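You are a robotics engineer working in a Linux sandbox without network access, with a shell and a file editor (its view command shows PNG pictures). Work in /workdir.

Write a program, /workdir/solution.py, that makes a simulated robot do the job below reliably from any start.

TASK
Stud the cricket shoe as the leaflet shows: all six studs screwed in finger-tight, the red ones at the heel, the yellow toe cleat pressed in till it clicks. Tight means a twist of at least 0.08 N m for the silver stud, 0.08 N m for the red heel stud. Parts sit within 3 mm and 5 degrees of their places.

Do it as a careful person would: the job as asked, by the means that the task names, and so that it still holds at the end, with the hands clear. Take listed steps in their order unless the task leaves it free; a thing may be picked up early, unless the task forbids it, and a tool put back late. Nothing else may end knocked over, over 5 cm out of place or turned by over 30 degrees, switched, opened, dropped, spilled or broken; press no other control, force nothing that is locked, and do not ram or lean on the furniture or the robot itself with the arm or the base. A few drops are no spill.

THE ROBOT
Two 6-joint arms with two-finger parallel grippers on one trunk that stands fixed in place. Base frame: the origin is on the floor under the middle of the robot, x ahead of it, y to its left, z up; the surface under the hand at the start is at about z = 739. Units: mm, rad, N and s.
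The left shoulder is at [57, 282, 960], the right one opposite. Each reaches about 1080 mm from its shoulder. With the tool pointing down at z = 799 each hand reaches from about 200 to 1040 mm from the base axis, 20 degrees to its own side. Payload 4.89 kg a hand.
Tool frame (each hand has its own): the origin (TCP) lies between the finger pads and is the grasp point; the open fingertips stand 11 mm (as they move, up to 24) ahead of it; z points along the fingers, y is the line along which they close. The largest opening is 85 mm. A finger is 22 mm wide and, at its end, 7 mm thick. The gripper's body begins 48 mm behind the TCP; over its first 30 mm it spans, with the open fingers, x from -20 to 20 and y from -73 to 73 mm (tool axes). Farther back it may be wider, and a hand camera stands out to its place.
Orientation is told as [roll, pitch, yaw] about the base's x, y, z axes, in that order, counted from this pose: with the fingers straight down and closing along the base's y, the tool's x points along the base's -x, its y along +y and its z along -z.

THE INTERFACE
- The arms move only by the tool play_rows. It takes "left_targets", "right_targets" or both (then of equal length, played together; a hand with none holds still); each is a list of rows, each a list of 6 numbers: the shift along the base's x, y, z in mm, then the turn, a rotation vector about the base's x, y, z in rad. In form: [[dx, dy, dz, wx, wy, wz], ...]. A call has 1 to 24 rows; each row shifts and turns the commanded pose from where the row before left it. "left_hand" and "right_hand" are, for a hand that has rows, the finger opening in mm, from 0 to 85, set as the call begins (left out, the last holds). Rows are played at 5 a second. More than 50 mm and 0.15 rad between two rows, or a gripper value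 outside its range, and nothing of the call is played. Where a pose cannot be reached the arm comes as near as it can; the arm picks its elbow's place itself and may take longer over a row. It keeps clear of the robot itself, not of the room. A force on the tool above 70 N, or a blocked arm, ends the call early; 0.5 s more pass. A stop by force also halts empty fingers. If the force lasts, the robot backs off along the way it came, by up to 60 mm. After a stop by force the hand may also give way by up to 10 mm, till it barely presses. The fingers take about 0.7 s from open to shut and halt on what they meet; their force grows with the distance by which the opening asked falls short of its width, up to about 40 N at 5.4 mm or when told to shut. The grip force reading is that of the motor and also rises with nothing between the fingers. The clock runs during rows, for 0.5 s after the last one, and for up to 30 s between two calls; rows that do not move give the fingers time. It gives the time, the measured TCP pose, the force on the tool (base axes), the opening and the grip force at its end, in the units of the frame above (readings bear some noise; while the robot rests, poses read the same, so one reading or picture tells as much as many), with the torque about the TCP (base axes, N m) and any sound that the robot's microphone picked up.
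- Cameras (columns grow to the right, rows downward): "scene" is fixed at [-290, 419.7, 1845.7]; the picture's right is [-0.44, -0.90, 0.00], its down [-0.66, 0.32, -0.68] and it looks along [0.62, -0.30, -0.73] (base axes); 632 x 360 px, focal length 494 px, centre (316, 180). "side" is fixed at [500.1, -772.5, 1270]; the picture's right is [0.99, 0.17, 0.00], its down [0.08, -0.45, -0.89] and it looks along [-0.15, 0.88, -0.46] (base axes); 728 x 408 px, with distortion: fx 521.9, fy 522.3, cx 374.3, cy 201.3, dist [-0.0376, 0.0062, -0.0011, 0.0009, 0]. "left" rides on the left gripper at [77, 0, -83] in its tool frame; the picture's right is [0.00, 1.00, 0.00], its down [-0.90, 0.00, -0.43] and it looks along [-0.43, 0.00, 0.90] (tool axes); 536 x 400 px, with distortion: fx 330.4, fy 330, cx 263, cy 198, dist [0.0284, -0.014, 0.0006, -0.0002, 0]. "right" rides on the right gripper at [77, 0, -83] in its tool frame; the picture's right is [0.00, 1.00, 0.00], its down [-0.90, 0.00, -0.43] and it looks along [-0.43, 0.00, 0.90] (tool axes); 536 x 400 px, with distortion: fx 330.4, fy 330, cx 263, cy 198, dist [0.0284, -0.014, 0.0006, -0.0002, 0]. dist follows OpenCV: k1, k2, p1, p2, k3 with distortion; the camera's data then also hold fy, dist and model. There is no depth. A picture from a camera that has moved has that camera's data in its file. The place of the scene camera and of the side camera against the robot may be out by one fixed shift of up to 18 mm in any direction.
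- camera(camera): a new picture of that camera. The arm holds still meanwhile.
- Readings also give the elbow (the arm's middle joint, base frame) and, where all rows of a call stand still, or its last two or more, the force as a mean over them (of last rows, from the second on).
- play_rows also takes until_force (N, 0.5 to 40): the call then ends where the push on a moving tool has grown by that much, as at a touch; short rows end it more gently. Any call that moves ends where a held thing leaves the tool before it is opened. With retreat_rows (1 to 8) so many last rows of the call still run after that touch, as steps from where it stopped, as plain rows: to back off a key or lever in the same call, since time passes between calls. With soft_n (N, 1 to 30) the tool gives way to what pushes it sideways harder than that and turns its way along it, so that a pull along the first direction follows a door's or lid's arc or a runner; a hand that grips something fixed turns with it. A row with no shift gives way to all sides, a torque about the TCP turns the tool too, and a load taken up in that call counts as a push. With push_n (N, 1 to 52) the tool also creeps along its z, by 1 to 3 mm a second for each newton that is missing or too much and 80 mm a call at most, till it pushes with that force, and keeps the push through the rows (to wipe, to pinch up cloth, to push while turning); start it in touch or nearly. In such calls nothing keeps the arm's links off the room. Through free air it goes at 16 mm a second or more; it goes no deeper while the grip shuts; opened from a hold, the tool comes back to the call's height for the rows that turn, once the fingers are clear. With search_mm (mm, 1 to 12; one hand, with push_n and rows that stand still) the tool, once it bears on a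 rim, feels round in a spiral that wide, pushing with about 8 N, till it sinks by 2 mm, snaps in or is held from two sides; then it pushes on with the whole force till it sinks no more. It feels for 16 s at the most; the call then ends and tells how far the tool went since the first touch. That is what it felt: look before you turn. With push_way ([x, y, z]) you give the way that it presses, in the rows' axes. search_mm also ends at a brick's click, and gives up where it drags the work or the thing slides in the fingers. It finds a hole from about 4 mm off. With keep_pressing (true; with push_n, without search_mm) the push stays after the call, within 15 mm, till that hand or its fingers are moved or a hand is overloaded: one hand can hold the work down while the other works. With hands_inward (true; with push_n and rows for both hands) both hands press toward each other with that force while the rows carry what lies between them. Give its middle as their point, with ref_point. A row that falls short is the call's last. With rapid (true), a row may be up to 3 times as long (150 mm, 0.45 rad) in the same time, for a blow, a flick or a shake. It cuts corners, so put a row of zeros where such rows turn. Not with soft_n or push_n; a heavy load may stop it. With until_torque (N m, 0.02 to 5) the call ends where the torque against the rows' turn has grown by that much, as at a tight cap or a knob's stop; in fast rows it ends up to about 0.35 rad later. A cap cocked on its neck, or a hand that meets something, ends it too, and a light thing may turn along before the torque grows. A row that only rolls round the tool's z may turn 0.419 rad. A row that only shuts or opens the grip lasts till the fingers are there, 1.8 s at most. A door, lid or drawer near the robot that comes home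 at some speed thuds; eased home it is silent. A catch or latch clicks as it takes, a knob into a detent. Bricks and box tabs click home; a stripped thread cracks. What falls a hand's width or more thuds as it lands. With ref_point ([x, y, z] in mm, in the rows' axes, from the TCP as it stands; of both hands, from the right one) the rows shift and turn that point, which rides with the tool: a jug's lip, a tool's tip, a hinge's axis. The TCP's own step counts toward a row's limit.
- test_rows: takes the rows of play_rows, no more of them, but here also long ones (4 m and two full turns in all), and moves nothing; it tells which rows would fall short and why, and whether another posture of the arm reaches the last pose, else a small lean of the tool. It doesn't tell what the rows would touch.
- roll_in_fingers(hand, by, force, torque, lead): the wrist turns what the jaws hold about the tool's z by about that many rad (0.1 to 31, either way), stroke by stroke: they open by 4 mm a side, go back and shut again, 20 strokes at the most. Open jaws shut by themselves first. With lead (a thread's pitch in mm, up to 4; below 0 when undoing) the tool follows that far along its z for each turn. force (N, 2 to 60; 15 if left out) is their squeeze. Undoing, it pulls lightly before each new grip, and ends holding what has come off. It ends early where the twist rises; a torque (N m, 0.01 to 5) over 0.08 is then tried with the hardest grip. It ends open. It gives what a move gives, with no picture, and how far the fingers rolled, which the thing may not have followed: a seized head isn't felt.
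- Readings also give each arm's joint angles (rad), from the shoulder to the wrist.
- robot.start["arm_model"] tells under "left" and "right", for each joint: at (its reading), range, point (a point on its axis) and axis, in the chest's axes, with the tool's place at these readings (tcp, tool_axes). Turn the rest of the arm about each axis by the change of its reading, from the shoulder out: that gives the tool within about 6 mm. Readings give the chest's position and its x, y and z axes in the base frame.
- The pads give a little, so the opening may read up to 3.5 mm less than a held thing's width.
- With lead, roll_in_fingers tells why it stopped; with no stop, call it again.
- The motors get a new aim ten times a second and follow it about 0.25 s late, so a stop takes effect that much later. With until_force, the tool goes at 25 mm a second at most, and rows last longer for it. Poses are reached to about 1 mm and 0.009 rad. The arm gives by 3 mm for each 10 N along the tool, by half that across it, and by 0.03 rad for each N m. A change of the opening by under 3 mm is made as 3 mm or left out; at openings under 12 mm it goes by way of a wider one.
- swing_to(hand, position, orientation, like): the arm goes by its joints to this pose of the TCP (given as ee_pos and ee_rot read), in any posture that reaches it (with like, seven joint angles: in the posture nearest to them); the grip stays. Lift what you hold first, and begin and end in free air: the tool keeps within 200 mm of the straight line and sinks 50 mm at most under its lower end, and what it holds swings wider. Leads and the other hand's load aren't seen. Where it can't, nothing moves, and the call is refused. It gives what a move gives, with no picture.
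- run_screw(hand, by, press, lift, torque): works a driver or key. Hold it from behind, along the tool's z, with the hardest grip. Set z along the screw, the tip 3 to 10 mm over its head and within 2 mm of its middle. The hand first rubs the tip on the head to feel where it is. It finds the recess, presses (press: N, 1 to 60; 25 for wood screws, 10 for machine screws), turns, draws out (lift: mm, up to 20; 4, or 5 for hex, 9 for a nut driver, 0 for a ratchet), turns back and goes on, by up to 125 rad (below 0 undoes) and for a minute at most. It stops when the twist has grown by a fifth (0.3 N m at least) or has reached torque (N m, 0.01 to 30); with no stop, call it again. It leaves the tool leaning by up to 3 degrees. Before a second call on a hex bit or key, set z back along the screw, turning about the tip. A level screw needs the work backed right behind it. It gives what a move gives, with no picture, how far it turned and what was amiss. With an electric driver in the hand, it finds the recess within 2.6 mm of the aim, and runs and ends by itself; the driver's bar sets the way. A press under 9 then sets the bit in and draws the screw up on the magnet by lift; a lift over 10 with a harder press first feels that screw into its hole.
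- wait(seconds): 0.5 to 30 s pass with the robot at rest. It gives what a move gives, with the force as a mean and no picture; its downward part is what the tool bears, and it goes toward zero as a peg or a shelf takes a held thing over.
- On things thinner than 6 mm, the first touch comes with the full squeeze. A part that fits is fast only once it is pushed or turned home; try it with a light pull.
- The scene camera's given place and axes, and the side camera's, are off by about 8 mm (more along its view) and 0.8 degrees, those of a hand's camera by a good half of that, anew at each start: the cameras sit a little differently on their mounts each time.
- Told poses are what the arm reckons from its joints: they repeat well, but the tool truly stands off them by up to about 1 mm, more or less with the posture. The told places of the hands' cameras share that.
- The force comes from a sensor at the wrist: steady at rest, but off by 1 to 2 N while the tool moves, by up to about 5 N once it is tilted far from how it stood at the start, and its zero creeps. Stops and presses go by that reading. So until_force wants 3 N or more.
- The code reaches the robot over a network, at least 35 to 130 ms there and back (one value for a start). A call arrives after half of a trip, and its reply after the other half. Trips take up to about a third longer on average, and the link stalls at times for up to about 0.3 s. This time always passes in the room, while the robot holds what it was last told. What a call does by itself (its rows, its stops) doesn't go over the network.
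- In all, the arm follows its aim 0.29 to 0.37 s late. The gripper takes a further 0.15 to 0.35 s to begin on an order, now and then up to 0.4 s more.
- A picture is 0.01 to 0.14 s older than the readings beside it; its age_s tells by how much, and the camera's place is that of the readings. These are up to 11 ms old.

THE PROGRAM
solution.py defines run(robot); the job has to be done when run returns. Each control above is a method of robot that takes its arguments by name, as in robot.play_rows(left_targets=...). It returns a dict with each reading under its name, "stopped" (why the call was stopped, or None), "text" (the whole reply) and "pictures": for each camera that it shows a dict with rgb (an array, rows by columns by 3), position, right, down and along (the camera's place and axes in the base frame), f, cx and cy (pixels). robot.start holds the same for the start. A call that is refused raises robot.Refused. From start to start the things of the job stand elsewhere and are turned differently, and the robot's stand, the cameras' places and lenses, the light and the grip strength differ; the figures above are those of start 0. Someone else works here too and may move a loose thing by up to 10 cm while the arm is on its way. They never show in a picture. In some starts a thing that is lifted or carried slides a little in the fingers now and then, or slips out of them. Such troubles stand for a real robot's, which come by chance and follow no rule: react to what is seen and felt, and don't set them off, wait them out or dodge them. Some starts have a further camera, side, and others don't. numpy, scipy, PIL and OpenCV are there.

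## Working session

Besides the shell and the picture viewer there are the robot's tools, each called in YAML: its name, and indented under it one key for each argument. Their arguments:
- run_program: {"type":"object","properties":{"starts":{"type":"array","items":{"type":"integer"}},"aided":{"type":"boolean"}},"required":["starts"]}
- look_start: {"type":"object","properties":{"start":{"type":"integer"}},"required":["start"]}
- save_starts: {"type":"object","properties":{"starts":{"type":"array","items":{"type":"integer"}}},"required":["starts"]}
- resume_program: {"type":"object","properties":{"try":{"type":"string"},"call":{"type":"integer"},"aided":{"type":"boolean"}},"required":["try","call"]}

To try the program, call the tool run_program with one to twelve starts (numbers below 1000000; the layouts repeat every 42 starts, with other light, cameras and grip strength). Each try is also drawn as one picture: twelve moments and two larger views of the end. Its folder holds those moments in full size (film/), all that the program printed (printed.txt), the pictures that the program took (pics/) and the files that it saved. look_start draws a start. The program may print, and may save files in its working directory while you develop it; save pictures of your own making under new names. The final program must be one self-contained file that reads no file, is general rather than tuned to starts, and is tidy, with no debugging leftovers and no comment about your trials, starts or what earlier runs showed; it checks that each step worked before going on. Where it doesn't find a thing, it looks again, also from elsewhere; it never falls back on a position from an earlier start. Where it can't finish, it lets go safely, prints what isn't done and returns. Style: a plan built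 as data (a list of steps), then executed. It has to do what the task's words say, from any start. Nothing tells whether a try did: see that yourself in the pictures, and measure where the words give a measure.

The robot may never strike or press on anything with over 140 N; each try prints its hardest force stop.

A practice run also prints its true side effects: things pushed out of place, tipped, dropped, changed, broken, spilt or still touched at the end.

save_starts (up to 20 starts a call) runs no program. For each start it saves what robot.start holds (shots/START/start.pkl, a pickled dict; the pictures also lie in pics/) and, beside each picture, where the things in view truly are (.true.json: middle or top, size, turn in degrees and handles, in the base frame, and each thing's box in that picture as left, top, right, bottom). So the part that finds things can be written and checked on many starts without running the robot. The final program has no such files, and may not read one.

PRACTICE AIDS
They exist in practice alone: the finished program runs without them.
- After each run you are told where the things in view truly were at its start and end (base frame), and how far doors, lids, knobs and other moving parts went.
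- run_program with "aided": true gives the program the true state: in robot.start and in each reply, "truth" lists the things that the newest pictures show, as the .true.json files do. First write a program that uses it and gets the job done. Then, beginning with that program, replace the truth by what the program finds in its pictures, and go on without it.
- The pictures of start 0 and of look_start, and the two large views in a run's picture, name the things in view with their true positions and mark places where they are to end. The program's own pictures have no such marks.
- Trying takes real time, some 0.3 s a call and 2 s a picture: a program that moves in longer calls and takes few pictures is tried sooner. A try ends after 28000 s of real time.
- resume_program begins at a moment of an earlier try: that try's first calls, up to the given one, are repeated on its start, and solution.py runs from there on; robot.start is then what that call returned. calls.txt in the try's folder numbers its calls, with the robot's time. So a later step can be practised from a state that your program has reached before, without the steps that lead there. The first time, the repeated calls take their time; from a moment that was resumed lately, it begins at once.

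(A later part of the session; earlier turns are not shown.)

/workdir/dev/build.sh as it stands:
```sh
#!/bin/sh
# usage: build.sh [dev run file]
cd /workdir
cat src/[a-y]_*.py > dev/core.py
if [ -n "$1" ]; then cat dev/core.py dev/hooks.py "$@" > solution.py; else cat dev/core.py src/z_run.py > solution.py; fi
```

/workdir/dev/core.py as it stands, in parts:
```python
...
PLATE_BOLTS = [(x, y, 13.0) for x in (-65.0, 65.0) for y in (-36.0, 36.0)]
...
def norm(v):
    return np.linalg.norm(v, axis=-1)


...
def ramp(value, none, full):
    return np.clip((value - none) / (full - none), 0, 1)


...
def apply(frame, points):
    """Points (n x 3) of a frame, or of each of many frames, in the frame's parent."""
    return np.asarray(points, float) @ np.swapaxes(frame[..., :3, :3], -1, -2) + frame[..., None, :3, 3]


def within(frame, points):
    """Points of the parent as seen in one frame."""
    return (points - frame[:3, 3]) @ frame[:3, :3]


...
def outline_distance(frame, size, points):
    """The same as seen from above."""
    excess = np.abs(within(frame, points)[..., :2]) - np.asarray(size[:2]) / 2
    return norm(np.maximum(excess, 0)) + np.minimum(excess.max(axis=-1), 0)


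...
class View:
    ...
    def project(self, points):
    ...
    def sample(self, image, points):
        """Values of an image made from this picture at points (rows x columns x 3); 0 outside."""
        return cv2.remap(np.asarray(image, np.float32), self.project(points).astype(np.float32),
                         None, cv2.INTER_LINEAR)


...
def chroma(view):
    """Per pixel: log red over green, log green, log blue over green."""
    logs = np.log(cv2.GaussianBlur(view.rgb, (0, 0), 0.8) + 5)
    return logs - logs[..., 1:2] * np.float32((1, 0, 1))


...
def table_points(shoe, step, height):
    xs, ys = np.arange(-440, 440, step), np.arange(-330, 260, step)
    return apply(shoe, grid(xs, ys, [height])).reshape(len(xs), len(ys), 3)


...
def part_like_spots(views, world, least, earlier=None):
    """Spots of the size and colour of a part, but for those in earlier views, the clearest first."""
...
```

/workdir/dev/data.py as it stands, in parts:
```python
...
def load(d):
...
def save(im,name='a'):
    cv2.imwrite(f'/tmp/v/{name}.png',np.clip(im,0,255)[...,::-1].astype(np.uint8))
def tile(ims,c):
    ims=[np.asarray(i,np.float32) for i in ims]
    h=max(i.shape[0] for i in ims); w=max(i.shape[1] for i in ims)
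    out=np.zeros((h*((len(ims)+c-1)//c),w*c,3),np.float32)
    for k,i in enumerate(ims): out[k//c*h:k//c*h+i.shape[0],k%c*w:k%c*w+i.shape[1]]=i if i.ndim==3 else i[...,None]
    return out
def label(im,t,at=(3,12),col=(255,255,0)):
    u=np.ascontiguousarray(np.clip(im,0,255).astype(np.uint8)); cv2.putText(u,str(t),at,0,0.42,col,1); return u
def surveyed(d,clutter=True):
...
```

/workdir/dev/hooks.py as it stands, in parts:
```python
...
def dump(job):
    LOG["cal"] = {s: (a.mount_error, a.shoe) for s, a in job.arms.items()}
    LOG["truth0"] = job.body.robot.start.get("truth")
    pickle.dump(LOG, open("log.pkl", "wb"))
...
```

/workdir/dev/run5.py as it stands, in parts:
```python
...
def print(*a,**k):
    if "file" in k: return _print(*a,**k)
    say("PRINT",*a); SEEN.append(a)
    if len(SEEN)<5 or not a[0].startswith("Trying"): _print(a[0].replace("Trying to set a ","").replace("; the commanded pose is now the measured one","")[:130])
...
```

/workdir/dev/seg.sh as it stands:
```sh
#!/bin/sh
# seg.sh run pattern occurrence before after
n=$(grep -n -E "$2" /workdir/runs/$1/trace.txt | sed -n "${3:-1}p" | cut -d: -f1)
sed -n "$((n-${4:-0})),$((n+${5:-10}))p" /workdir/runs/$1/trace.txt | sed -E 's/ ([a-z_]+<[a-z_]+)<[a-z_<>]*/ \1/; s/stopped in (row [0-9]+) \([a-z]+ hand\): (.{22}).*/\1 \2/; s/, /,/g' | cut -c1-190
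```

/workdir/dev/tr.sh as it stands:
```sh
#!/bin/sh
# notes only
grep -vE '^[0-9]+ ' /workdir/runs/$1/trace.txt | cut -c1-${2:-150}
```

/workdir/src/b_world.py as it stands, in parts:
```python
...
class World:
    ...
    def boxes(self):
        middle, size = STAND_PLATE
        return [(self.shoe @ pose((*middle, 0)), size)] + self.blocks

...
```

```bash
cd /workdir && cat src/d_survey.py; sh dev/tr.sh 037_start4210 170 | sed -n '/near front/,$p' | head -70
```

```text
# ---------------------------------------------------------------- surveying the table

def chroma(view):
    """Per pixel: log red over green, log green, log blue over green."""
    logs = np.log(cv2.GaussianBlur(view.rgb, (0, 0), 0.8) + 5)
    return logs - logs[..., 1:2] * np.float32((1, 0, 1))


def table_chroma(views, shoe):
    """The commonest colour on the table in front of the shoe."""
    points = apply(shoe, grid(range(-280, 280, 8), range(-250, -70, 8), [0]))[None]
    seen = np.vstack([view.sample(chroma(view), points)[0] for view in views])
    seen = seen[seen[:, 1] > 3.4]
    alike = norm(seen[::40, None, ::2] - seen[:, ::2]) < 0.05
    return seen[alike[alike.sum(axis=1).argmax()]].mean(axis=0)


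def blot(mask, pixels):
    cv2.fillConvexPoly(mask, cv2.convexHull(np.rint(pixels).astype(np.int32)), 0)


def interpret(view, table, shoe):
    """Sorts a view's pixels by what they show, and marks those that hand and shoe leave clear."""
    red, light, blue = np.moveaxis(chroma(view) - np.float32(table), 2, 0)
    shows = {
        "table": ramp(np.hypot(red * 1.3, blue), 0.09, 0.06) * ramp(light, -0.95, -0.8),
        "wood": ramp(red, 0.1, 0.22) * ramp(red, 0.75, 0.55) * ramp(blue + red, -0.35, -0.15),
        "paper": ramp(light, -0.35, -0.1) * ramp(abs(red), 0.4, 0.3) * ramp(blue, -0.25, -0.15),
        "red": ramp(red, 1.05, 1.3),
        "yellow": ramp(red, 0.05, 0.15) * ramp(red, 0.6, 0.5) * ramp(blue + red, -0.12, -0.36),
        "silver": ramp(blue, 0.03, 0.1) * ramp(abs(red - 0.06), 0.18, 0.12) * ramp(light, -0.6, -0.3),
    }
    view.shows = {name: np.float16(mask) for name, mask in shows.items()}
    clear = np.ones(light.shape, np.uint8)
    ends = np.vstack([np.eye(3), -np.eye(3)])
    for sign in (1, -1):
        finger = hand_shape(view.opening)
        finger = finger[(sign * finger[:, 1] > 0) & (finger[:, 2] > -60)]
        outline = (finger[:, None, :3] + finger[:, None, 3:] * ends * (1, 0.4, 1)).reshape(-1, 3)
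        blot(clear, view.project(apply(view.tool, outline)))
    for pair in zip(SHOE_SECTIONS, SHOE_SECTIONS[1:]):
        corners = apply(shoe, [(x, sign * y, z) for x, wide, narrow, under in pair for sign in (1, -1)
                               for y, z in ((narrow, under), (wide, (under + SHOE_WELT) / 2), (wide, SOCKET_HEIGHT))])
        if np.any(within(view.frame, corners)[:, 2] > 20):
            blot(clear, view.project(corners))
    view.clear = cv2.erode(clear, np.ones((7, 7), np.uint8), borderValue=0)
    return view


def vote(views, colour, points):
    """The share of the views with a clear sight that show a colour at the points."""
    clear = np.array([view.sample(view.clear, points) for view in views])
    shown = np.array([view.sample(view.shows[colour], points) for view in views])
    return (shown * clear).sum(axis=0) / (clear.sum(axis=0) + 0.1)


def table_points(shoe, step, height):
    xs, ys = np.arange(-440, 440, step), np.arange(-330, 260, step)
    return apply(shoe, grid(xs, ys, [height])).reshape(len(xs), len(ys), 3)


def fit_block(views, frame, size):
    """Moves a block's frame till its outline matches the views."""
    ground = place_of(frame) + square(size[0] / 2 + 30, 2.0)
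    wood, lines = [], []
    for view in views:
        climb = place_of(view.frame) - ground
        line = ground + np.multiply.outer(np.linspace(0, size[2], 4), climb / climb[..., 2:])
        telling = view.sample(view.clear * (1 - np.maximum(view.shows["red"], view.shows["yellow"])), ground) > 0.9
        telling &= outline_distance(frame, size, line).min(axis=0) < 14
        wood.append(view.sample(view.shows["wood"], ground)[telling])
        lines.append(line[:, telling])
    wood, lines = np.concatenate(wood), np.concatenate(lines, axis=1)

    def cover(x):
        return ramp(outline_distance(frame @ yawed((x[0], x[1], 0), x[2]), size, lines).min(axis=0), 2.5, -2.5)

    x = least_squares(lambda x: np.r_[cover(x) - wood, x * (0.5, 0.5, 20)], np.zeros(3),
                      x_scale=(3, 3, 0.05), max_nfev=15, ftol=1e-4).x
    return frame @ yawed((x[0], x[1], 0), x[2])


def find_blocks(views, shoe):
    """Frames and sizes of the wooden blocks; the long one goes first, since the short one fits into it."""
    step = 2.0
    points = table_points(shoe, step, BLOCK_HEIGHT)
    wood, blocks = np.float32(ramp(vote(views, "wood", points), 0.5, 0.9)), []
    for length in BLOCK_LENGTHS:
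        size, best = (length, BLOCK_WIDTH, BLOCK_HEIGHT), []
        for yaw in np.arange(0, np.pi, np.pi / 45):
            distance = outline_distance(yawed((0, 0, 0), yaw), size, square(100, step))
            inside, around = distance < -1, (distance > 2) & (distance < 9)
            template = inside / inside.sum() - 0.5 * around / around.sum()
            match = cv2.filter2D(wood, -1, template, borderType=cv2.BORDER_CONSTANT)
            middle = points[np.unravel_index(match.argmax(), match.shape)] - UP * BLOCK_HEIGHT
            best.append((match.max(), pose(middle, shoe[:3, :3] @ turn(yaw * UP))))
        match, frame = max(best, key=lambda entry: entry[0])
        if match > 0.7:
            blocks.append((fit_block(views, frame, size), size))
            wood[outline_distance(frame, size, points) < 4] = 0
    return blocks


def front_edge(cells, mask):
    """A frame on the straight front edge of a mask, with y pointing into it, and the edge's span."""
    edge = cells[np.arange(len(cells)), mask.argmax(axis=1)][mask.any(axis=1)]
    lines = [yawed(a, np.arctan2(b[1] - a[1], b[0] - a[0])) for a, b in combinations(edge[::2], 2)]
    line = max(lines, key=lambda line: ramp(abs(within(line, edge)[:, 1]), 12, 4).sum())
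    along, off, _ = within(line, edge).T
    return line, (along[abs(off) < 12].min(), along[abs(off) < 12].max())


def map_clutter(views, world):
    """Space that other things may fill, since no view sees the table through it, and the table's edge."""
    step, corner = 8.0, np.array([-600.0, -440.0, 4.0])
    cells = corner + step * grid(range(151), range(110), [0]).reshape(151, 110, 3)
    ground = apply(world.shoe, cells)
    bare = [cv2.erode(np.float32(view.shows["table"]), np.ones((2, 2))) * view.clear for view in views]

    def seen_through(height):
        return np.any([view.sample(mask, ground + UP * height) > 0.8 for view, mask in zip(views, bare)], axis=0)

    filled = ~seen_through(0)
    seen = np.any([view.sample(view.clear, ground) > 0.8 for view in views], axis=0)
    table_edge, _ = front_edge(ground, ndimage.binary_opening(~filled, np.ones((3, 3))))
    filled &= within(table_edge, ground)[..., 1] > 1.5 * step
    filled &= world.shoe_field(cells + UP * (SOCKET_HEIGHT - 20)) > np.where(seen, 30, 130)
    for frame, size in world.boxes():
        filled &= outline_distance(frame, size, ground) > 12
    for part in part_like_spots(views, world, 0.5):
        filled &= norm((ground - part.centre)[..., :2]) > 20
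    labels, _ = ndimage.label(ndimage.binary_opening(filled, np.ones((2, 2))))
    filled = (labels > 0) & (np.bincount(labels.ravel())[labels] > 8)
    layers, overhang = [filled], ndimage.binary_dilation(filled, iterations=2)
    for height in np.arange(step, TALLEST_THING, step):
        layers.append(ndimage.binary_dilation(layers[-1]) & overhang & ~seen_through(height))
    layers = np.dstack(layers)

    paper = filled & (vote(views, "paper", ground) > 0.4) & (cells[..., 1] > 0) & (abs(cells[..., 0]) < 280)
    if paper.any(axis=1).sum() > 30:
        foot, (first, last) = front_edge(ground, paper)
        along, behind, _ = np.moveaxis(within(foot, ground), 2, 0)
        leaflet = (along > first - 40) & (along < last + 40) & (behind > -35)
        layers[leaflet] = np.arange(layers.shape[2]) * step < LEAFLET_SLOPE * (behind[leaflet, None] + 4)
    return Field(corner, step, layers), table_edge


def part_like_spots(views, world, least, earlier=None):
    """Spots of the size and colour of a part, but for those in earlier views, the clearest first."""
    points = table_points(world.shoe, 2.0, 10)
    for frame, size in world.boxes():
        points[..., 2] += (size[2] - 2) * ramp(outline_distance(frame, size, points), 2, -8)
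    off_bolts = norm(points[:, :, None] - apply(world.boxes()[0][0], PLATE_BOLTS)).min(axis=2) > 11
    spots = []
    for kind in SHAPES:
        share = vote(views, kind, points) * (off_bolts | (kind != "silver"))
        if earlier:
            share = np.maximum(share - vote(earlier, kind, points), 0)
        score = ndimage.gaussian_filter(share, 2) - 1.3 * ndimage.gaussian_filter(share, 9)
        peaks = (score == ndimage.maximum_filter(score, 9)) & (score > least)
        spots += [(value, Part(kind, pose(place))) for value, place in zip(score[peaks], points[peaks])]
    return [part for _, part in sorted(spots, key=lambda spot: -spot[0])]


def spot_parts(views, world, least=0.3):
    """The parts that the views show on the table, with rough places, the clearest first."""
    return [part for part in part_like_spots(views, world, least)
            if within(world.table_edge, part.centre)[1] > 0
            and world.clutter(within(world.shoe, part.centre) * (1, 1, 0)) > 14]


def spots_around(views, world, place, reach):
    """What close views show within reach of a place, even if faintly, the nearest first."""
    spots = sorted(spot_parts(views, world, 0.17), key=lambda spot: norm(spot.centre - place))
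    return [spot for spot in spots if norm(spot.centre - place) < reach]


def spot_newcomers(views, earlier, world):
    """Parts that the earlier views do not show, also where they lie close to other things."""
    return [part for part in part_like_spots(views, world, 0.2, earlier)
            if within(world.table_edge, part.centre)[1] > 0]
===== near front 495.7
   > fit_part silver [671.07 -96.81 749.83] tilt 97 match 0.21 off guess [-0.98  0.86 -2.06]
PRINT Trying to set a silver stud in the near front socket: no silver part is where one was seen.
===== near front 503.4
SEARCH from [  42.85 -152.17  110.11]
FOUND [('silver', [48.0, -86.0, 10.0])]
   > fit_part silver [671.63 -97.   750.73] tilt 99 match 0.27 off guess [-0.17  2.65 -1.16]
   TRUE silver [671.0, -99.0, 751.0] yaw 82.0 tilt 99 [741.0, 761.0]
PICK left lean 32 put lean 32 to tilt 99 cost 3.1 open 29 [ 49.39 -84.5    8.84]
   > track silver shift(tool) [-0.47  0.08 -0.29] match 0.31 at [-11.58  -0.15  62.62]
   > track silver shift(tool) [ 0.98 -3.02  0.74] match 0.14 at [-6.31 -0.38 20.64]
   TRUE silver [716.0, 166.0, 788.0] yaw -152.0 tilt 100 [777.0, 798.0]
   > fit_part silver [696.96 161.09 751.48] tilt 99 match 0.35 off guess [-1.45  0.03 -0.41]
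   TRUE silver [698.0, 161.0, 751.0] yaw -161.0 tilt 99 [741.0, 761.0]
PICK left lean 43 put lean 56 to tilt 0 cost -3.6 open 28 [-209.85  -91.45    9.59]
   > track silver shift(tool) [ 0.43 -0.16  0.21] match 0.31 at [ 7.07  0.31 62.38]
PRINT Trying to set a silver stud in the near front socket: the left hand was stopped: stopped in row 7 (left hand): the held thing left the tool; the commanded pose is n
===== near front 645.3
SEARCH from [-190.05 -124.1    61.41]
FOUND [('silver', [-192.0, -150.0, 10.0])]
   > fit_part silver [637.39 149.18 749.06] tilt 99 match 0.32 off guess [ 1.    0.51 -2.83]
   TRUE silver [636.0, 150.0, 751.0] yaw 155.0 tilt 99 [741.0, 761.0]
PICK left lean 0 put lean 0 to tilt 99 cost -6.2 open 28 [-190.63 -149.07    7.17]
   > track silver shift(tool) [-1.34  0.32 -0.71] match 0.31 at [-0.14 -0.   63.44]
   > track silver shift(tool) [-0.55 -0.2  -0.39] match 0.43 at [ 0.52  0.   21.54]
   TRUE silver [672.0, 181.0, 794.0] yaw 40.0 tilt 99 [784.0, 804.0]
   > fit_part silver [670.8  179.5  750.39] tilt 102 match 0.34 off guess [ 0.42  0.82 -1.5 ]
   TRUE silver [672.0, 181.0, 751.0] yaw 46.0 tilt 99 [741.0, 761.0]
PICK left lean 54 put lean -46 to tilt 0 cost -3.4 open 28 [-224.87 -119.69    8.5 ]
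   > track silver shift(tool) [-0.34 -0.32 -0.2 ] match 0.30 at [-8.55  0.38 61.34]
PRINT Trying to set a silver stud in the near front socket: the left hand was stopped: stopped in row 12 (left hand): the held thing left the tool; the commanded pose is 
===== near front 782.6
SEARCH from [-215.7  -155.83   54.91]
FOUND []
PRINT Trying to set a silver stud in the near front socket: no loose silver part is to be seen.
===== near front 845.8
PRINT Trying to set a silver stud in the near front socket: no loose silver part is to be seen.
===== near front 857.6
PRINT Trying to set a silver stud in the near front socket: no loose silver part is to be seen.
===== near front 866.8
PRINT Trying to set a silver stud in the near front socket: no loose silver part is to be seen.
===== near front 884.2
PRINT Trying to set a silver stud in the near front socket: no loose silver part is to be seen.
===== near front 897.1
PRINT Trying to set a silver stud in the near front socket: no loose silver part is to be seen.
===== near front 911.6
PRINT Trying to set a silver stud in the near front socket: no loose silver part is to be seen.
===== near front 919.8
PRINT Trying to set a silver stud in the near front socket: no loose silver part is to be seen.
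===== near front 929.8
PRINT Trying to set a silver stud in the near front socket: no loose silver part is to be seen.
===== near front 938.7
SEARCH from [ 269.53 -190.18   75.71]
FOUND []
PRINT Trying to set a silver stud in the near front socket: no loose silver part is to be seen.
===== near front 999.8
PRINT Trying to set a silver stud in the near front socket: no loose silver part is to be seen.
===== near front 1011.9
PRINT Trying to set a silver stud in the near front socket: no loose silver part is to be seen.
===== near front 1020.9
PRINT Trying to set a silver stud in the near front socket: no loose silver part is to be seen.
===== near front 1039.7
PRINT Trying to set a silver stud in the near front socket: no loose silver part is to be seen.
===== near front 1052.5
PRINT Trying to set a silver stud in the near front socket: no loose silver part is to be seen.
===== near front 1066.9
PRINT Trying to set a silver stud in the near front socket: no loose silver part is to be seen.
===== near front 1075.4
PRINT Trying to set a silver stud in the near front socket: no loose silver part is to be seen.
===== near front 1085.0
```

```bash
cd /workdir && sh dev/build.sh src/z_run.py dev/run5.py && sh dev/seg.sh 037_start4210 "lean 54 put lean -46" 1 0 42 | cut -c1-150
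```

```text
PICK left lean 54 put lean -46 to tilt 0 cost -3.4 open 28 [-224.87 -119.69    8.5 ]
370 768.6 l grip<take 1 [645.2,149.4,815.5] [0.396,0.091,-1.485] F [-0.8,-0.1,0.7] Tz -0.01 w 27.1 0.2
371 771.0 l travel<take 9 [640.2,147.5,793.7] [-0.01,0.935,-2.339] F [-2.0,1.1,2.9] Tz -0.22 w 27.1 0.1
372 camera left view 81
   > track silver shift(tool) [-0.34 -0.32 -0.2 ] match 0.30 at [-8.55  0.38 61.34]
373 773.4 l glide<come_down 4 [659.8,168.5,772.4] [0.004,0.932,-2.335] F [-1.8,0.6,2.5] Tz -0.16 w 27.1 0.1
374 776.2 l glide<come_down 11 [659.7,168.2,765.7] [0.002,0.933,-2.336] F [-2.0,1.1,5.5] Tz -0.18 w 27.1 0.3
375 777.9 l grip<take 1 [659.3,168.0,766.0] [0.002,0.937,-2.335] F [-2.6,0.7,5.9] Tz -0.12 w 16.8 37.8
376 779.7 l withdraw<take 6 [639.9,148.1,794.1] [0.0,0.935,-2.337] F [-1.0,0.7,1.5] Tz -0.13 w 16.8 38.4
377 782.6 l travel<put_down 19 [633.8,175.2,796.5] [0.698,-0.241,-1.124] F [-1.5,0.5,1.1] Tz -0.07 w 0.0 31.1 row 12 the held thing left th
PRINT Trying to set a silver stud in the near front socket: the left hand was stopped: row 12 the held thing left th
===== near front 782.6
378 783.9 l grip<free_hand 1 [633.8,174.9,796.8] [0.698,-0.241,-1.122] F [-1.8,0.7,1.1] Tz -0.1 w 24.8 0.1
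SEARCH from [-215.7  -155.83   54.91]
379 787.7 l travel<park 15 [389.7,499.9,1200.6] [-0.002,0.0,0.002] F [0.3,-0.6,-0.2] Tz 0.0 w 24.8 0.0
380 789.3 l grip<search 1 [389.8,499.8,1200.5] [-0.002,0.001,0.0] F [0.0,-0.6,-0.6] Tz -0.01 w 84.9 0.0
381 793.5 l travel<search 17 [786.1,-4.2,1084.1] [-0.047,0.415,1.031] F [-0.7,-0.8,-1.3] Tz 0.0 w 84.9 0.0
382 camera left view 82
383 797.6 l travel<search 17 [704.6,-95.1,1078.7] [0.4,0.089,-0.964] F [-0.8,1.0,0.4] Tz -0.06 w 84.9 0.0
384 camera left view 83
385 801.7 l travel<search 17 [667.2,32.1,1112.2] [0.466,0.536,-2.941] F [-1.1,-0.6,0.6] Tz 0.05 w 84.9 0.0
386 camera left view 84
387 804.9 l travel<search 8 [649.5,-177.2,1086.0] [-0.679,0.592,2.824] F [-1.2,1.0,2.4] Tz -0.15 w 84.9 0.1
388 camera left view 85
389 807.6 l travel<search 6 [553.4,-41.9,1064.8] [0.003,0.428,-3.139] F [-0.1,0.3,0.4] Tz -0.05 w 84.9 0.1
390 camera left view 86
391 809.7 l travel<search 7 [598.9,173.5,1064.7] [0.049,0.41,-2.604] F [0.0,-0.1,1.0] Tz 0.0 w 84.9 0.1
392 camera left view 87
393 813.9 l travel<search 17 [718.2,414.5,1105.7] [-0.552,-0.017,-0.616] F [-1.0,-1.6,-1.7] Tz -0.01 w 84.9 0.1
394 camera left view 88
395 816.6 l travel<park 10 [390.2,500.2,1199.4] [-0.002,0.005,0.002] F [0.5,-0.5,-0.4] Tz -0.01 w 84.9 0.1
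396 817.4 r grip<search 1 [390.2,-499.5,1200.3] [0.005,-0.004,-0.004] F [0.1,-0.7,0.2] Tz -0.05 w 85.1 0.2
397 822.1 r travel<search 20 [724.2,-49.8,1092.7] [-0.061,0.304,2.594] F [0.3,-0.3,-0.3] Tz -0.04 w 85.1 0.1
398 camera right view 89
399 826.8 r travel<search 20 [732.6,-187.1,1116.4] [0.553,-0.014,0.087] F [0.1,0.8,1.1] Tz -0.07 w 85.1 0.0
400 camera right view 90
401 831.1 r travel<search 18 [601.0,-97.3,1089.9] [0.677,0.59,-1.774] F [1.0,1.5,-0.3] Tz -0.18 w 85.1 0.0
402 camera right view 91
403 834.0 r travel<search 11 [760.4,-55.0,1096.9] [0.0,0.07,-1.049] F [0.1,-0.4,0.3] Tz -0.05 w 85.1 0.2
404 camera right view 92
405 838.3 r travel<search 18 [603.1,-504.1,1091.8] [-0.684,0.267,2.924] F [0.0,1.4,0.3] Tz -0.13 w 85.1 0.1
406 camera right view 93
407 843.5 r travel<search 22 [657.4,-297.8,1070.2] [0.046,0.271,-0.51] F [0.5,-0.8,0.4] Tz -0.04 w 85.1 0.1
```

```bash
cd /workdir && cat > /tmp/t2.py <<'E'
import sys; sys.path.insert(0,'/workdir/dev')
from data import *
L,V,w=surveyed('runs/037_start4210')
c=np.array([675,202,751.]); print(within(w.shoe,c), w.clutter(within(w.shoe,c)*(1,1,0)))
ims=[];ms=[]
for i in range(82,96):
    v=V[i]; q=v.project(c)
    if not(0<q[0]<536 and 0<q[1]<400): continue
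    cr=lambda im: cv2.resize(cv2.getRectSubPix(np.float32(im),(70,70),tuple(map(float,q))),(175,175),interpolation=cv2.INTER_NEAREST)
    ims.append(label(cr(v.rgb)*1.3,i)); ms.append(cr(np.dstack([v.shows['silver'],v.shows['table'],v.clear*.5])*255))
    ch=chroma(v)-v.table; x,y=np.rint(q).astype(int); print(i,ch[y,x])
save(tile(ims+ms,len(ims)))
print([(p.kind,within(w.shoe,p.centre).round()) for p in part_like_spots(V[82:96],w,0.08,V[1:15])])
E
python /tmp/t2.py
```

```text
[-247.71 -118.32    9.11] 56.0
82 [ 0.1  -0.82  0.07]
85 [ 0.13 -0.21  0.02]
86 [ 0.12 -0.33  0.03]
87 [ 0.1  -0.32  0.04]
88 [0.1  0.05 0.05]
89 [ 0.11 -1.14 -0.05]
90 [ 0.11 -0.3   0.05]
91 [ 0.1  -0.39  0.04]
93 [ 0.11 -0.12  0.06]
95 [ 0.05 -0.42 -0.02]
[('yellow', array([ 438., -268.,   10.])), ('silver', array([-252., -118.,   10.]))]
```

View /tmp/v/a.png

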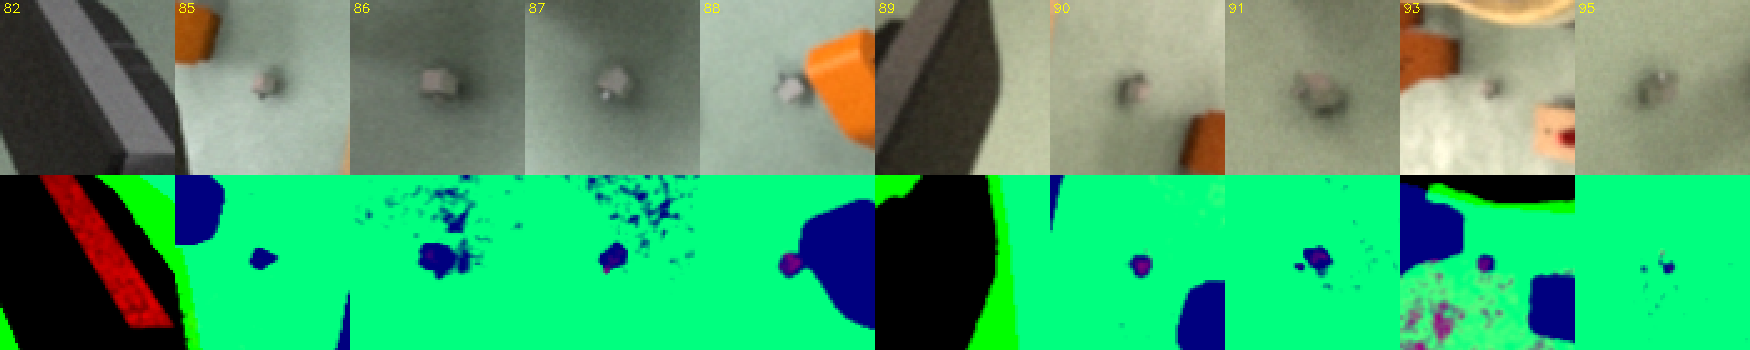

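```bash
cd /workdir && cat src/e_pose.py; nproc; ls -d runs/0{21,22,24,28,34,35,36,37}_* | wc -l; cat dev/hooks.py | head -60
```

```text
# ---------------------------------------------------------------- how a part lies

FLATS = heading(np.arange(3) * np.pi / 3)
SCREEN = square(16, 0.5)
LEAST_MATCH, LEAST_TRACK = 0.24, 0.19   # scores of fit_part and of track below which no part is there


def depth_in_part(shape, points):
    """How deep points of a part's frame lie inside it; below zero outside."""
    height, depth = points[..., 2] + WAIST, -np.inf
    for k, (low, high, low_radius, high_radius) in enumerate(shape.pieces):
        if shape.threaded and k == 2:
            side = low_radius * np.cos(np.pi / 6) - np.abs(points @ FLATS.T).max(axis=-1)
        else:
            side = np.interp(height, (low, high), (low_radius, high_radius)) - np.hypot(points[..., 0], points[..., 1])
        depth = np.maximum(depth, np.minimum(side, np.minimum(height - low, high - height) + 0.1))
    return depth


def part_edges(shape, sights):
    """Short pieces of the edges seen from directions in the part's frame: middles and spans."""
    ends = []
    beside = np.arctan2(sights[:, 1], sights[:, 0])[:, None] + (np.pi / 2, -np.pi / 2)
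    around = np.linspace(0, 2 * np.pi, 25) + np.zeros((len(sights), 1))
    rims = set()
    for k, (low, high, low_radius, high_radius) in enumerate(shape.pieces):
        six_sided = shape.threaded and k == 2
        rims |= {(low, low_radius, six_sided), (high, high_radius, six_sided)}
        t = np.linspace(0, 1, 2 + int((high - low) / 2))[:, None]
        outward = heading(around[:, 2::4] if six_sided else beside)[:, :, None]
        lines = outward * (low_radius + t * (high_radius - low_radius)) + UP * (low + t * (high - low))
        ends.append([part.reshape(len(sights), -1, 3) for part in (lines[:, :, :-1], lines[:, :, 1:])])
    for height, radius, six_sided in sorted(rims):
        scale = np.cos(np.pi / 6) / np.cos(wrap(around, np.pi / 3)) if six_sided else np.ones_like(around)
        rim = (heading(around) * radius * scale[..., None] + UP * height)[:, ::1 if radius > 4 else 3]
        ends.append([rim[:, :-1], rim[:, 1:]])
    first, last = np.concatenate(ends, axis=2) - UP * WAIST
    middles = (first + last) / 2
    hidden = np.any([depth_in_part(shape, middles + sights[:, None] * far) > 0.15
                     for far in (0.7, 1.6, 3, 4.5, 6.5, 9, 12)], axis=0)
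    return middles, (last - first) * ~hidden[..., None]


@lru_cache
def part_outline(kind):
    """Points on all edges of a part, in its frame."""
    return part_edges(SHAPES[kind], UP[None])[0][0]


def edge_directions(view, blur):
    """Per pixel, the direction across an edge as a doubled angle, with a length from 0 to 1."""
    planes = cv2.GaussianBlur(np.log(view.rgb + 25), (0, 0), 0.6)
    light = planes.mean(axis=2, keepdims=True)
    planes = np.dstack([light, 1.5 * cv2.GaussianBlur(planes - light, (0, 0), 0.8)])
    dx, dy = (cv2.Scharr(planes, cv2.CV_32F, *order) / 32 for order in ((1, 0), (0, 1)))
    power = (dx * dx + dy * dy).sum(axis=2)
    scale = 0.5 * power + 0.5 * cv2.dilate(power, np.ones((3, 3))) + 8 * np.median(power) + 1e-4
    field = np.dstack([(dx * dx - dy * dy).sum(axis=2), 2 * (dx * dy).sum(axis=2)]) / scale[..., None]
    return cv2.GaussianBlur(field, (0, 0), blur)


def outline_in(view, shape, frames):
    """For each frame, the part's edges in a picture: pixels, and doubled directions weighted by length."""
    sights = unit(np.einsum("ni,nij->nj", place_of(view.frame) - place_of(frames), frames[:, :3, :3]))
    middles, spans = part_edges(shape, sights)
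    first, last = (view.project(apply(frames, middles + side * spans)) for side in (-0.5, 0.5))
    span = (last - first) @ (1, 1j) * norm(place_of(view.frame) - place_of(frames[0])) / view.lens[0, 0]
    doubled = -span * span / (np.abs(span) + 1e-9)
    return np.float32(first + last) / 2, np.dstack([doubled.real, doubled.imag])


def agreement(views, fields, shape, frames):
    """How well the edges of a part at each of the frames agree with those in the views."""
    total = length = 0
    for view, field in zip(views, fields):
        pixels, weights = outline_in(view, shape, frames)
        total += dot(cv2.remap(field, pixels, None, cv2.INTER_LINEAR), weights).sum(axis=1)
        length += norm(weights).sum(axis=1)
    return total / np.sqrt(length * 150 * len(views))


def polish(views, fields, shape, frame, spread, rounds=7):
    """The best frame near a first guess, by a random search that narrows; and its score."""
    random, spread = np.random.default_rng(0), np.array(spread, float)
    for _ in range(rounds):
        steps = random.normal(size=(20, 6)) * spread
        steps = np.vstack([steps, -steps])
        frames = pose(place_of(frame) + steps[:, :3], turn(steps[:, 3:]) @ frame[:3, :3])
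        scores = agreement(views, fields, shape, frames)
        step = np.average(steps[np.argsort(scores)[-8:]], axis=0, weights=np.arange(1, 9))
        frame = pose(place_of(frame) + step[:3], turn(step[3:]) @ frame[:3, :3])
        spread *= 0.8
    return frame, agreement(views, fields, shape, frame[None])[0]


def portrait(part, screen):
    """Where on a screen a part stands out from the table; bare metal does only where it mirrors the room."""
    shape, frame = SHAPES[part.kind], np.linalg.inv(screen) @ part.frame
    image = np.zeros(2 * np.array(SCREEN.shape[:2]), np.float32)
    for k, (low, high, low_radius, high_radius) in list(enumerate(shape.pieces))[::1 if frame[2, 2] > 0 else -1]:
        around = heading(np.pi / 6 + np.linspace(0, 2 * np.pi, 7 if shape.threaded and k == 2 else 19))
        a, b = apply(frame, [around * low_radius + UP * (low - WAIST), around * high_radius + UP * (high - WAIST)])
        faces = [a, b, *np.stack([a[:-1], a[1:], b[1:], b[:-1]], axis=1)]
        normals = np.vstack([-frame[:3, 2], frame[:3, 2], unit(np.cross(a[1:] - a[:-1], b[1:] - a[1:]))])
        is_bare = part.kind == "silver" or shape.threaded and k == 0
        shades = np.maximum(ramp((2 * normals[:, 2:] * normals - UP) @ screen[2, :3], -0.3, 0.1), not is_bare)
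        for face, normal, shade in zip(faces, normals, shades):
            if normal[2] > 0:
                cv2.fillConvexPoly(image, np.rint(4 * (face - SCREEN[0, 0])[:, 1::-1]).astype(np.int32), shade)
    return cv2.GaussianBlur(image, (0, 0), 2.5)[::2, ::2]


def likeness(views, colours, part):
    """How far the colours around a part follow its portraits, from 0 to 1."""
    explained = total = 1e-9
    near = norm(SCREEN) < 16
    for view, image in zip(views, colours):
        screen = pose(part.centre, turn(swing(UP, place_of(view.frame) - part.centre)))
        seen, drawn = (a[near] - a[near].mean(axis=0)
                       for a in (view.sample(image, apply(screen, SCREEN)), portrait(part, screen)))
        explained, total = explained + drawn @ seen @ np.linalg.lstsq(seen, drawn, rcond=None)[0], total + drawn @ drawn
    return explained / total


def waist_height(kind, axes):
    """How high the waist of a part with these axes lies over what it rests on."""
    return -(part_outline(kind) @ axes[2]).min()


def plausibility(kind, axes, height):
    """A weight that favours the ways in which a part comes to rest on the bare table."""
    unrest = np.abs(SHAPES[kind].resting_tilts - Part(kind, pose(axes=axes)).tilt).min()
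    return 1 - 0.07 * ramp(unrest, 0.06, 0.2) - 0.15 * ramp(abs(height - waist_height(kind, axes)), 1.2, 3)


def best_places(views, kind, frames, table_z):
    """Shifts frames that share one place to where each matches the views best. Also gives the scores."""
    guess, reach = place_of(frames[0]), np.arange(-15, 16)
    places = guess + grid(*[np.arange(-6.5, 6.6, 0.5)] * 2, range(-8, 9))
    shifts, scores, lengths = np.float32(grid(reach, reach)), 0, 0
    for view in views:
        field = edge_directions(view, 0.7)
        outlines, weights = outline_in(view, SHAPES[kind], frames)
        matches = np.float32([cv2.remap(field, pixels[shown] + shifts[:, None], None, cv2.INTER_LINEAR)
                              .reshape(len(reach), len(reach), -1) @ weight[shown].ravel()
                              for pixels, weight, shown in zip(outlines, weights, norm(weights) > 0)])
        cells = np.rint(view.project(places) - view.project(guess)).astype(int).clip(reach[0], reach[-1]) - reach[0]
        scores, lengths = scores + matches[:, cells[:, 0], cells[:, 1]], lengths + norm(weights).sum(axis=1)
    scores *= np.float32([plausibility(kind, frame[:3, :3], places[:, 2] - table_z) for frame in frames])
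    return pose(places[scores.argmax(axis=1)], frames[:, :3, :3]), scores.max(axis=1) / np.sqrt(lengths)


def fit_part(views, kind, guess, table_z):
    """The frame of a part that lies within a few mm of a guess, and how well it matches."""
    def colour_weight(frame):
        return likeness(views, colours, Part(kind, frame)) ** (1 if kind == "silver" else 5)

    shape, colours = SHAPES[kind], [chroma(view) for view in views]
    tilts = np.r_[shape.resting_tilts, np.radians([18, 60, 78, 152])]
    angles = np.array([(yaw, tilt, spin) for tilt in tilts
                       for yaw in np.arange(0, 2 * np.pi if np.sin(tilt) > 0.1 else np.pi / 3, np.pi / 15)
                       for spin in ((0, np.pi / 6) if shape.threaded and 0 < tilt < 1.2 else (0,))])
    frames, scores = best_places(views, kind, pose(guess, Rotation.from_euler("ZYZ", angles).as_matrix()), table_z)
    scores *= [colour_weight(frame) for frame in frames]
    fields, results = [edge_directions(view, 0.4) for view in views], []
    for tilt in (*tilts, *shape.resting_tilts[1:-1]):
        frame = frames[np.where(angles[:, 1] == tilt, scores, -np.inf).argmax()]
        scores[(angles[:, 1] == tilt) & (frames[:, :3, 2] @ frame[:3, 2] > 0.9)] = -np.inf
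        frame, score = polish(views, fields, shape, frame, (0.25, 0.25, 0.5, 0.06, 0.06, 0.06))
        results.append((score * colour_weight(frame) * plausibility(kind, frame[:3, :3], frame[2, 3] - table_z), frame))
    _, frame = max(results, key=lambda result: result[0])
    return polish(views, fields, shape, frame, (0.12, 0.12, 0.3, 0.03, 0.03, 0.03))


def at_rest(part):
    """The part's frame with its tilt set to the resting tilt that lies within the error of sight."""
    tilts = SHAPES[part.kind].resting_tilts
    change = tilts[np.abs(tilts - part.tilt).argmin()] - part.tilt
    if abs(change) > 0.14:
        return part.frame
    return pose(part.centre, turn(unit(np.cross(UP, part.axis)) * change) @ part.frame[:3, :3])


def track(view, part, reach):
    """How far a view shows a part from its frame, across the line of sight; and how well it matches."""
    eye = place_of(view.frame)
    distance = norm(part.centre - eye)
    pixels, weights = (rows[0] for rows in outline_in(view, SHAPES[part.kind], part.frame[None]))
    shifts = np.float32(square(reach, reach / 50)[..., :2].reshape(-1, 2) * view.lens[0, 0] / distance)
    edges = cv2.remap(edge_directions(view, 0.5), pixels + shifts[:, None], None, cv2.INTER_LINEAR)
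    match = edges.reshape(len(shifts), -1) @ weights.ravel() / norm(weights).sum()
    return eye + view.rays(view.project(part.centre) + shifts[match.argmax()])[0] * distance - part.centre, match.max()
2
75


# ---- development only
import pickle, time, sys
LOG = {"views": [], "notes": []}
def say(*a):
    with np.printoptions(precision=2, suppress=True, linewidth=200):
        with open("trace.txt", "a") as f: print(*a, file=f)
_call = Body.call
def _logged(self, control, **k):
    r = _call(self, control, **k)
    self.n = getattr(self, "n", 0) + 1
    if "truth" in r: self.truth = r["truth"]
    if control == "camera":
        LOG["views"].append(dict(n=self.n, side=k["camera"], picture=r["pictures"][k["camera"]], truth=r.get("truth"),
                                 readings={a: b for a, b in self.readings.items() if a not in ("pictures", "truth", "text")}))
        say(self.n, "camera", k["camera"], "view", len(LOG["views"]) - 1)
    elif "left_ee_pos" in r:
        h = k.get("hand") or ("left" if "left_targets" in k else "right")
        extra = [l for l in r["text"].split("\n") if not l.startswith(("left_", "right_", "chest", "t:", "right joints", "left joints"))]
        f, names = sys._getframe(1), []
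        while f and len(names) < 4: names.append(f.f_code.co_name); f = f.f_back
        say(self.n, r["t"], h[0], "<".join(names[1:]), len(k.get(h + "_targets", [])), r[h + "_ee_pos"], r[h + "_ee_rot"], "F", r[h + "_force"], "Tz", r[h + "_torque"][2], "w", r[h + "_gripper_width"], r[h + "_gripper_force"], *[e[:160] for e in extra])
    return r
Body.call = _logged
def dump(job):
    LOG["cal"] = {s: (a.mount_error, a.shoe) for s, a in job.arms.items()}
    LOG["truth0"] = job.body.robot.start.get("truth")
    pickle.dump(LOG, open("log.pkl", "wb"))
def _wrap(name, show):
    f = globals()[name]
    def g(*a, **k):
        r = f(*a, **k); say("   >", name, *show(r, *a)); return r
    globals()[name] = g
_wrap("track", lambda r, v, p, reach: (p.kind, "shift(tool)", r[0] @ v.tool[:3, :3], "match %.2f" % r[1], "at", within(v.tool, p.centre)))
_wrap("fit_part", lambda r, v, kind, guess, z: (kind, place_of(r[0]), "tilt %.0f" % np.degrees(Part(kind, r[0]).tilt), "match %.2f" % r[1], "off guess", place_of(r[0]) - guess))
def truth_near(job, place):
    T = [t for t in getattr(job.body, "truth", []) if t["size"][0] < 20]
    if T:
        t = min(T, key=lambda t: norm(np.array(t["centre"]) - place)); say("   TRUE", t["name"][:6], t["centre"], "yaw", t["yaw"], "tilt", t["tilt"], t["foot_top_z"])
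```

```bash
cd /workdir && cat > dev/t_silver.py <<'E'
from data import *
import re,os
from multiprocessing import Pool
cv2.setNumThreads(1)
def variants(red,light,blue):
    band=ramp(abs(red-0.06),0.18,0.12)
    A=ramp(blue,0.03,0.1)*band*ramp(light,-0.6,-0.3)
    B=ramp(blue+0.6*np.clip(red,0,0.12),0.05,0.12)*band*ramp(light,-0.65,-0.35)
    C=ramp(blue+np.clip(red,0,0.1),0.06,0.14)*band*ramp(light,-0.7,-0.4)
    D=ramp(blue+0.6*np.clip(red,0,0.12),0.03,0.1)*band*ramp(light,-0.7,-0.4)
    return A,B,C,D
def score(views,w,k,earlier=None):
    points=table_points(w.shoe,2.0,10)
    for frame,size in w.boxes(): points[...,2]+=(size[2]-2)*ramp(outline_distance(frame,size,points),2,-8)
    off=norm(points[:,:,None]-apply(w.boxes()[0][0],PLATE_BOLTS)).min(axis=2)>11
    def vt(vs):
        cl=np.array([v.sample(v.clear,points) for v in vs])[...,None]
        sh=np.array([v.sample(np.dstack(variants(*np.moveaxis(chroma(v)-np.float32(v.table),2,0))),points) for v in vs])
        return (sh*cl).sum(0)/(cl.sum(0)+.1)
    return points,vt(views),off
def one(d):
    try: L,V,w=surveyed(d)
    except Exception as e: return []
    T=open(d+'/trace.txt').read().split('\n'); sets=[list(range(1,15))]
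    cur=None
    for l in T:
        if l.startswith('SEARCH'): cur=[]
        elif l.startswith('FOUND') and cur: sets.append(cur); cur=None
        elif cur is not None and ' camera ' in l: cur.append(int(l.split()[-1]))
    out=[]
    for n,s in enumerate(sets[:4]):
        vs=[V[i] for i in s]; pts,sh,off=score(vs,w,0)
        if n==0: first=sh
        tr=[]
        for v in vs:
            for t in v.truth or []:
                c=np.array(t['centre'])
                if t['name'].startswith('silver') and c[2]<w.table_z+40 and not any(norm(c-x)<5 for x,_ in tr): tr.append((c,t['tilt']))
        if n==0: tr0=tr
        ok=(within(w.table_edge,pts)[...,1]>0); free=w.clutter(within(w.shoe,pts)*(1,1,0))>14
        near=np.zeros(off.shape,bool)
        for c,_ in tr: near|=norm((pts-c)[...,:2])<16
        res=[]
        for k in range(sh.shape[2]):
            cs=lambda a: ndimage.gaussian_filter(a,2)-1.3*ndimage.gaussian_filter(a,9)
            a=cs(sh[...,k]*off); b=cs(np.maximum(sh[...,k]*off-first[...,k],0))
            res.append(([(a[norm((pts-c)[...,:2])<8].max(initial=-1),b[norm((pts-c)[...,:2])<8].max(initial=-1)) for c,_ in tr],a[ok&free&~near].max(),b[ok&~near].max()))
        out.append((d[5:],n,[(within(w.shoe,c).round().tolist(),t,n>0 and not any(norm(c-x)<14 for x,_ in tr0)) for c,t in tr],res))
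    return out
if __name__=='__main__':
    with Pool(2) as p: R=sum(p.map(one,sys.argv[1:],1),[])
    pickle.dump(R,open('/tmp/silver.pkl','wb'))
E
time python dev/t_silver.py runs/0{28,34,35,36,37}_* && cat > /tmp/t3.py <<'E'
import pickle,numpy as np
np.set_printoptions(precision=2,suppress=True,linewidth=200)
R=pickle.load(open('/tmp/silver.pkl','rb')); K=len(R[0][3]); print(len(R))
for k in range(K):
    t=np.array([x[0] for r in R if r[1]==0 for x in r[3][k][0]]); n=np.array([x[1] for r in R for x,i in zip(r[3][k][0],r[2]) if i[2]])
    print(k,'true first',np.sort(t)[:10]); print('  false',np.sort([r[3][k][1] for r in R])[::-1][:14]); print('  new',np.sort(n)[:12]); print('  false new',np.sort([r[3][k][2] for r in R])[::-1][:14])
for r in R:
    for j,i in enumerate(r[2]):
        s=np.array([r[3][k][0][j][1 if i[2] else 0] for k in range(K)])
        if s.min()<(0.3 if i[2] else 0.36) and (i[2] or r[1]==0): print(r[0],r[1],i,s)
E
python /tmp/t3.py
```

```text
89
0 true first [0.3  0.3  0.31 0.31 0.32 0.35 0.35 0.35 0.35 0.35]
  false [0.4  0.24 0.22 0.22 0.21 0.21 0.2  0.2  0.2  0.19 0.19 0.19 0.19 0.19]
  new [0.08 0.22 0.26 0.27 0.27 0.33 0.33 0.34 0.38 0.38 0.43 0.43]
  false new [0.24 0.22 0.18 0.16 0.15 0.13 0.12 0.12 0.11 0.11 0.11 0.11 0.1  0.09]
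1 true first [0.35 0.39 0.39 0.4  0.41 0.41 0.43 0.44 0.44 0.45]
  false [0.55 0.28 0.27 0.26 0.25 0.25 0.25 0.24 0.24 0.23 0.23 0.23 0.23 0.23]
  new [0.31 0.32 0.33 0.38 0.41 0.43 0.45 0.48 0.49 0.5  0.54 0.54]
  false new [0.46 0.4  0.24 0.22 0.16 0.14 0.14 0.13 0.13 0.12 0.12 0.11 0.11 0.11]
2 true first [0.37 0.41 0.42 0.42 0.42 0.43 0.44 0.45 0.45 0.45]
  false [0.59 0.37 0.37 0.31 0.29 0.29 0.28 0.28 0.28 0.26 0.26 0.25 0.23 0.23]
  new [0.34 0.35 0.37 0.45 0.45 0.47 0.48 0.5  0.54 0.54 0.58 0.6 ]
  false new [0.59 0.4  0.25 0.23 0.18 0.15 0.15 0.15 0.14 0.13 0.13 0.13 0.13 0.13]
3 true first [0.39 0.39 0.44 0.46 0.46 0.46 0.47 0.47 0.48 0.48]
  false [0.61 0.39 0.37 0.37 0.36 0.34 0.31 0.3  0.29 0.27 0.26 0.26 0.26 0.25]
  new [0.36 0.37 0.4  0.46 0.47 0.48 0.49 0.53 0.56 0.56 0.58 0.62]
  false new [0.61 0.4  0.25 0.23 0.19 0.16 0.15 0.15 0.14 0.14 0.13 0.13 0.13 0.13]
028_start24 0 ([-239.0, -112.0, 9.0], 0, False) [0.35 0.41 0.43 0.49]
035_start4207 0 ([-208.0, -79.0, 11.0], 0, False) [0.31 0.4  0.42 0.47]
036_start4207 0 ([-208.0, -79.0, 11.0], 0, False) [0.3  0.39 0.42 0.46]
036_start4210 0 ([-156.0, -68.0, 10.0], 0, False) [0.35 0.52 0.56 0.6 ]
036_start4211 0 ([35.0, -182.0, 10.0], 0, False) [0.35 0.46 0.51 0.52]
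036_start4212 0 ([-266.0, -122.0, 10.0], 0, False) [0.31 0.39 0.41 0.39]
037_start4207 0 ([-208.0, -79.0, 10.0], 0, False) [0.32 0.41 0.45 0.49]
037_start4207 0 ([3.0, -82.0, 10.0], 0, False) [0.35 0.44 0.48 0.53]
037_start4210 0 ([-156.0, -69.0, 10.0], 0, False) [0.35 0.5  0.55 0.59]
037_start4210 2 ([-191.0, -151.0, 9.0], 99, True) [0.27 0.48 0.54 0.56]
037_start4210 3 ([-248.0, -118.0, 9.0], 99, True) [0.08 0.38 0.48 0.48]
037_start4217 0 ([-163.0, -76.0, 9.0], 0, False) [0.35 0.52 0.57 0.59]
037_start4221 0 ([-263.0, -160.0, 8.0], 99, False) [0.3  0.35 0.37 0.39]
037_start4221 2 ([-34.0, -171.0, 8.0], 99, True) [0.27 0.33 0.35 0.37]
037_start4221 3 ([-34.0, -171.0, 8.0], 99, True) [0.26 0.32 0.34 0.36]
037_start4221 3 ([84.0, -138.0, 26.0], 99, True) [0.22 0.31 0.37 0.4 ]
real	2m1.790s
user	3m53.117s
sys	0m5.984s
```

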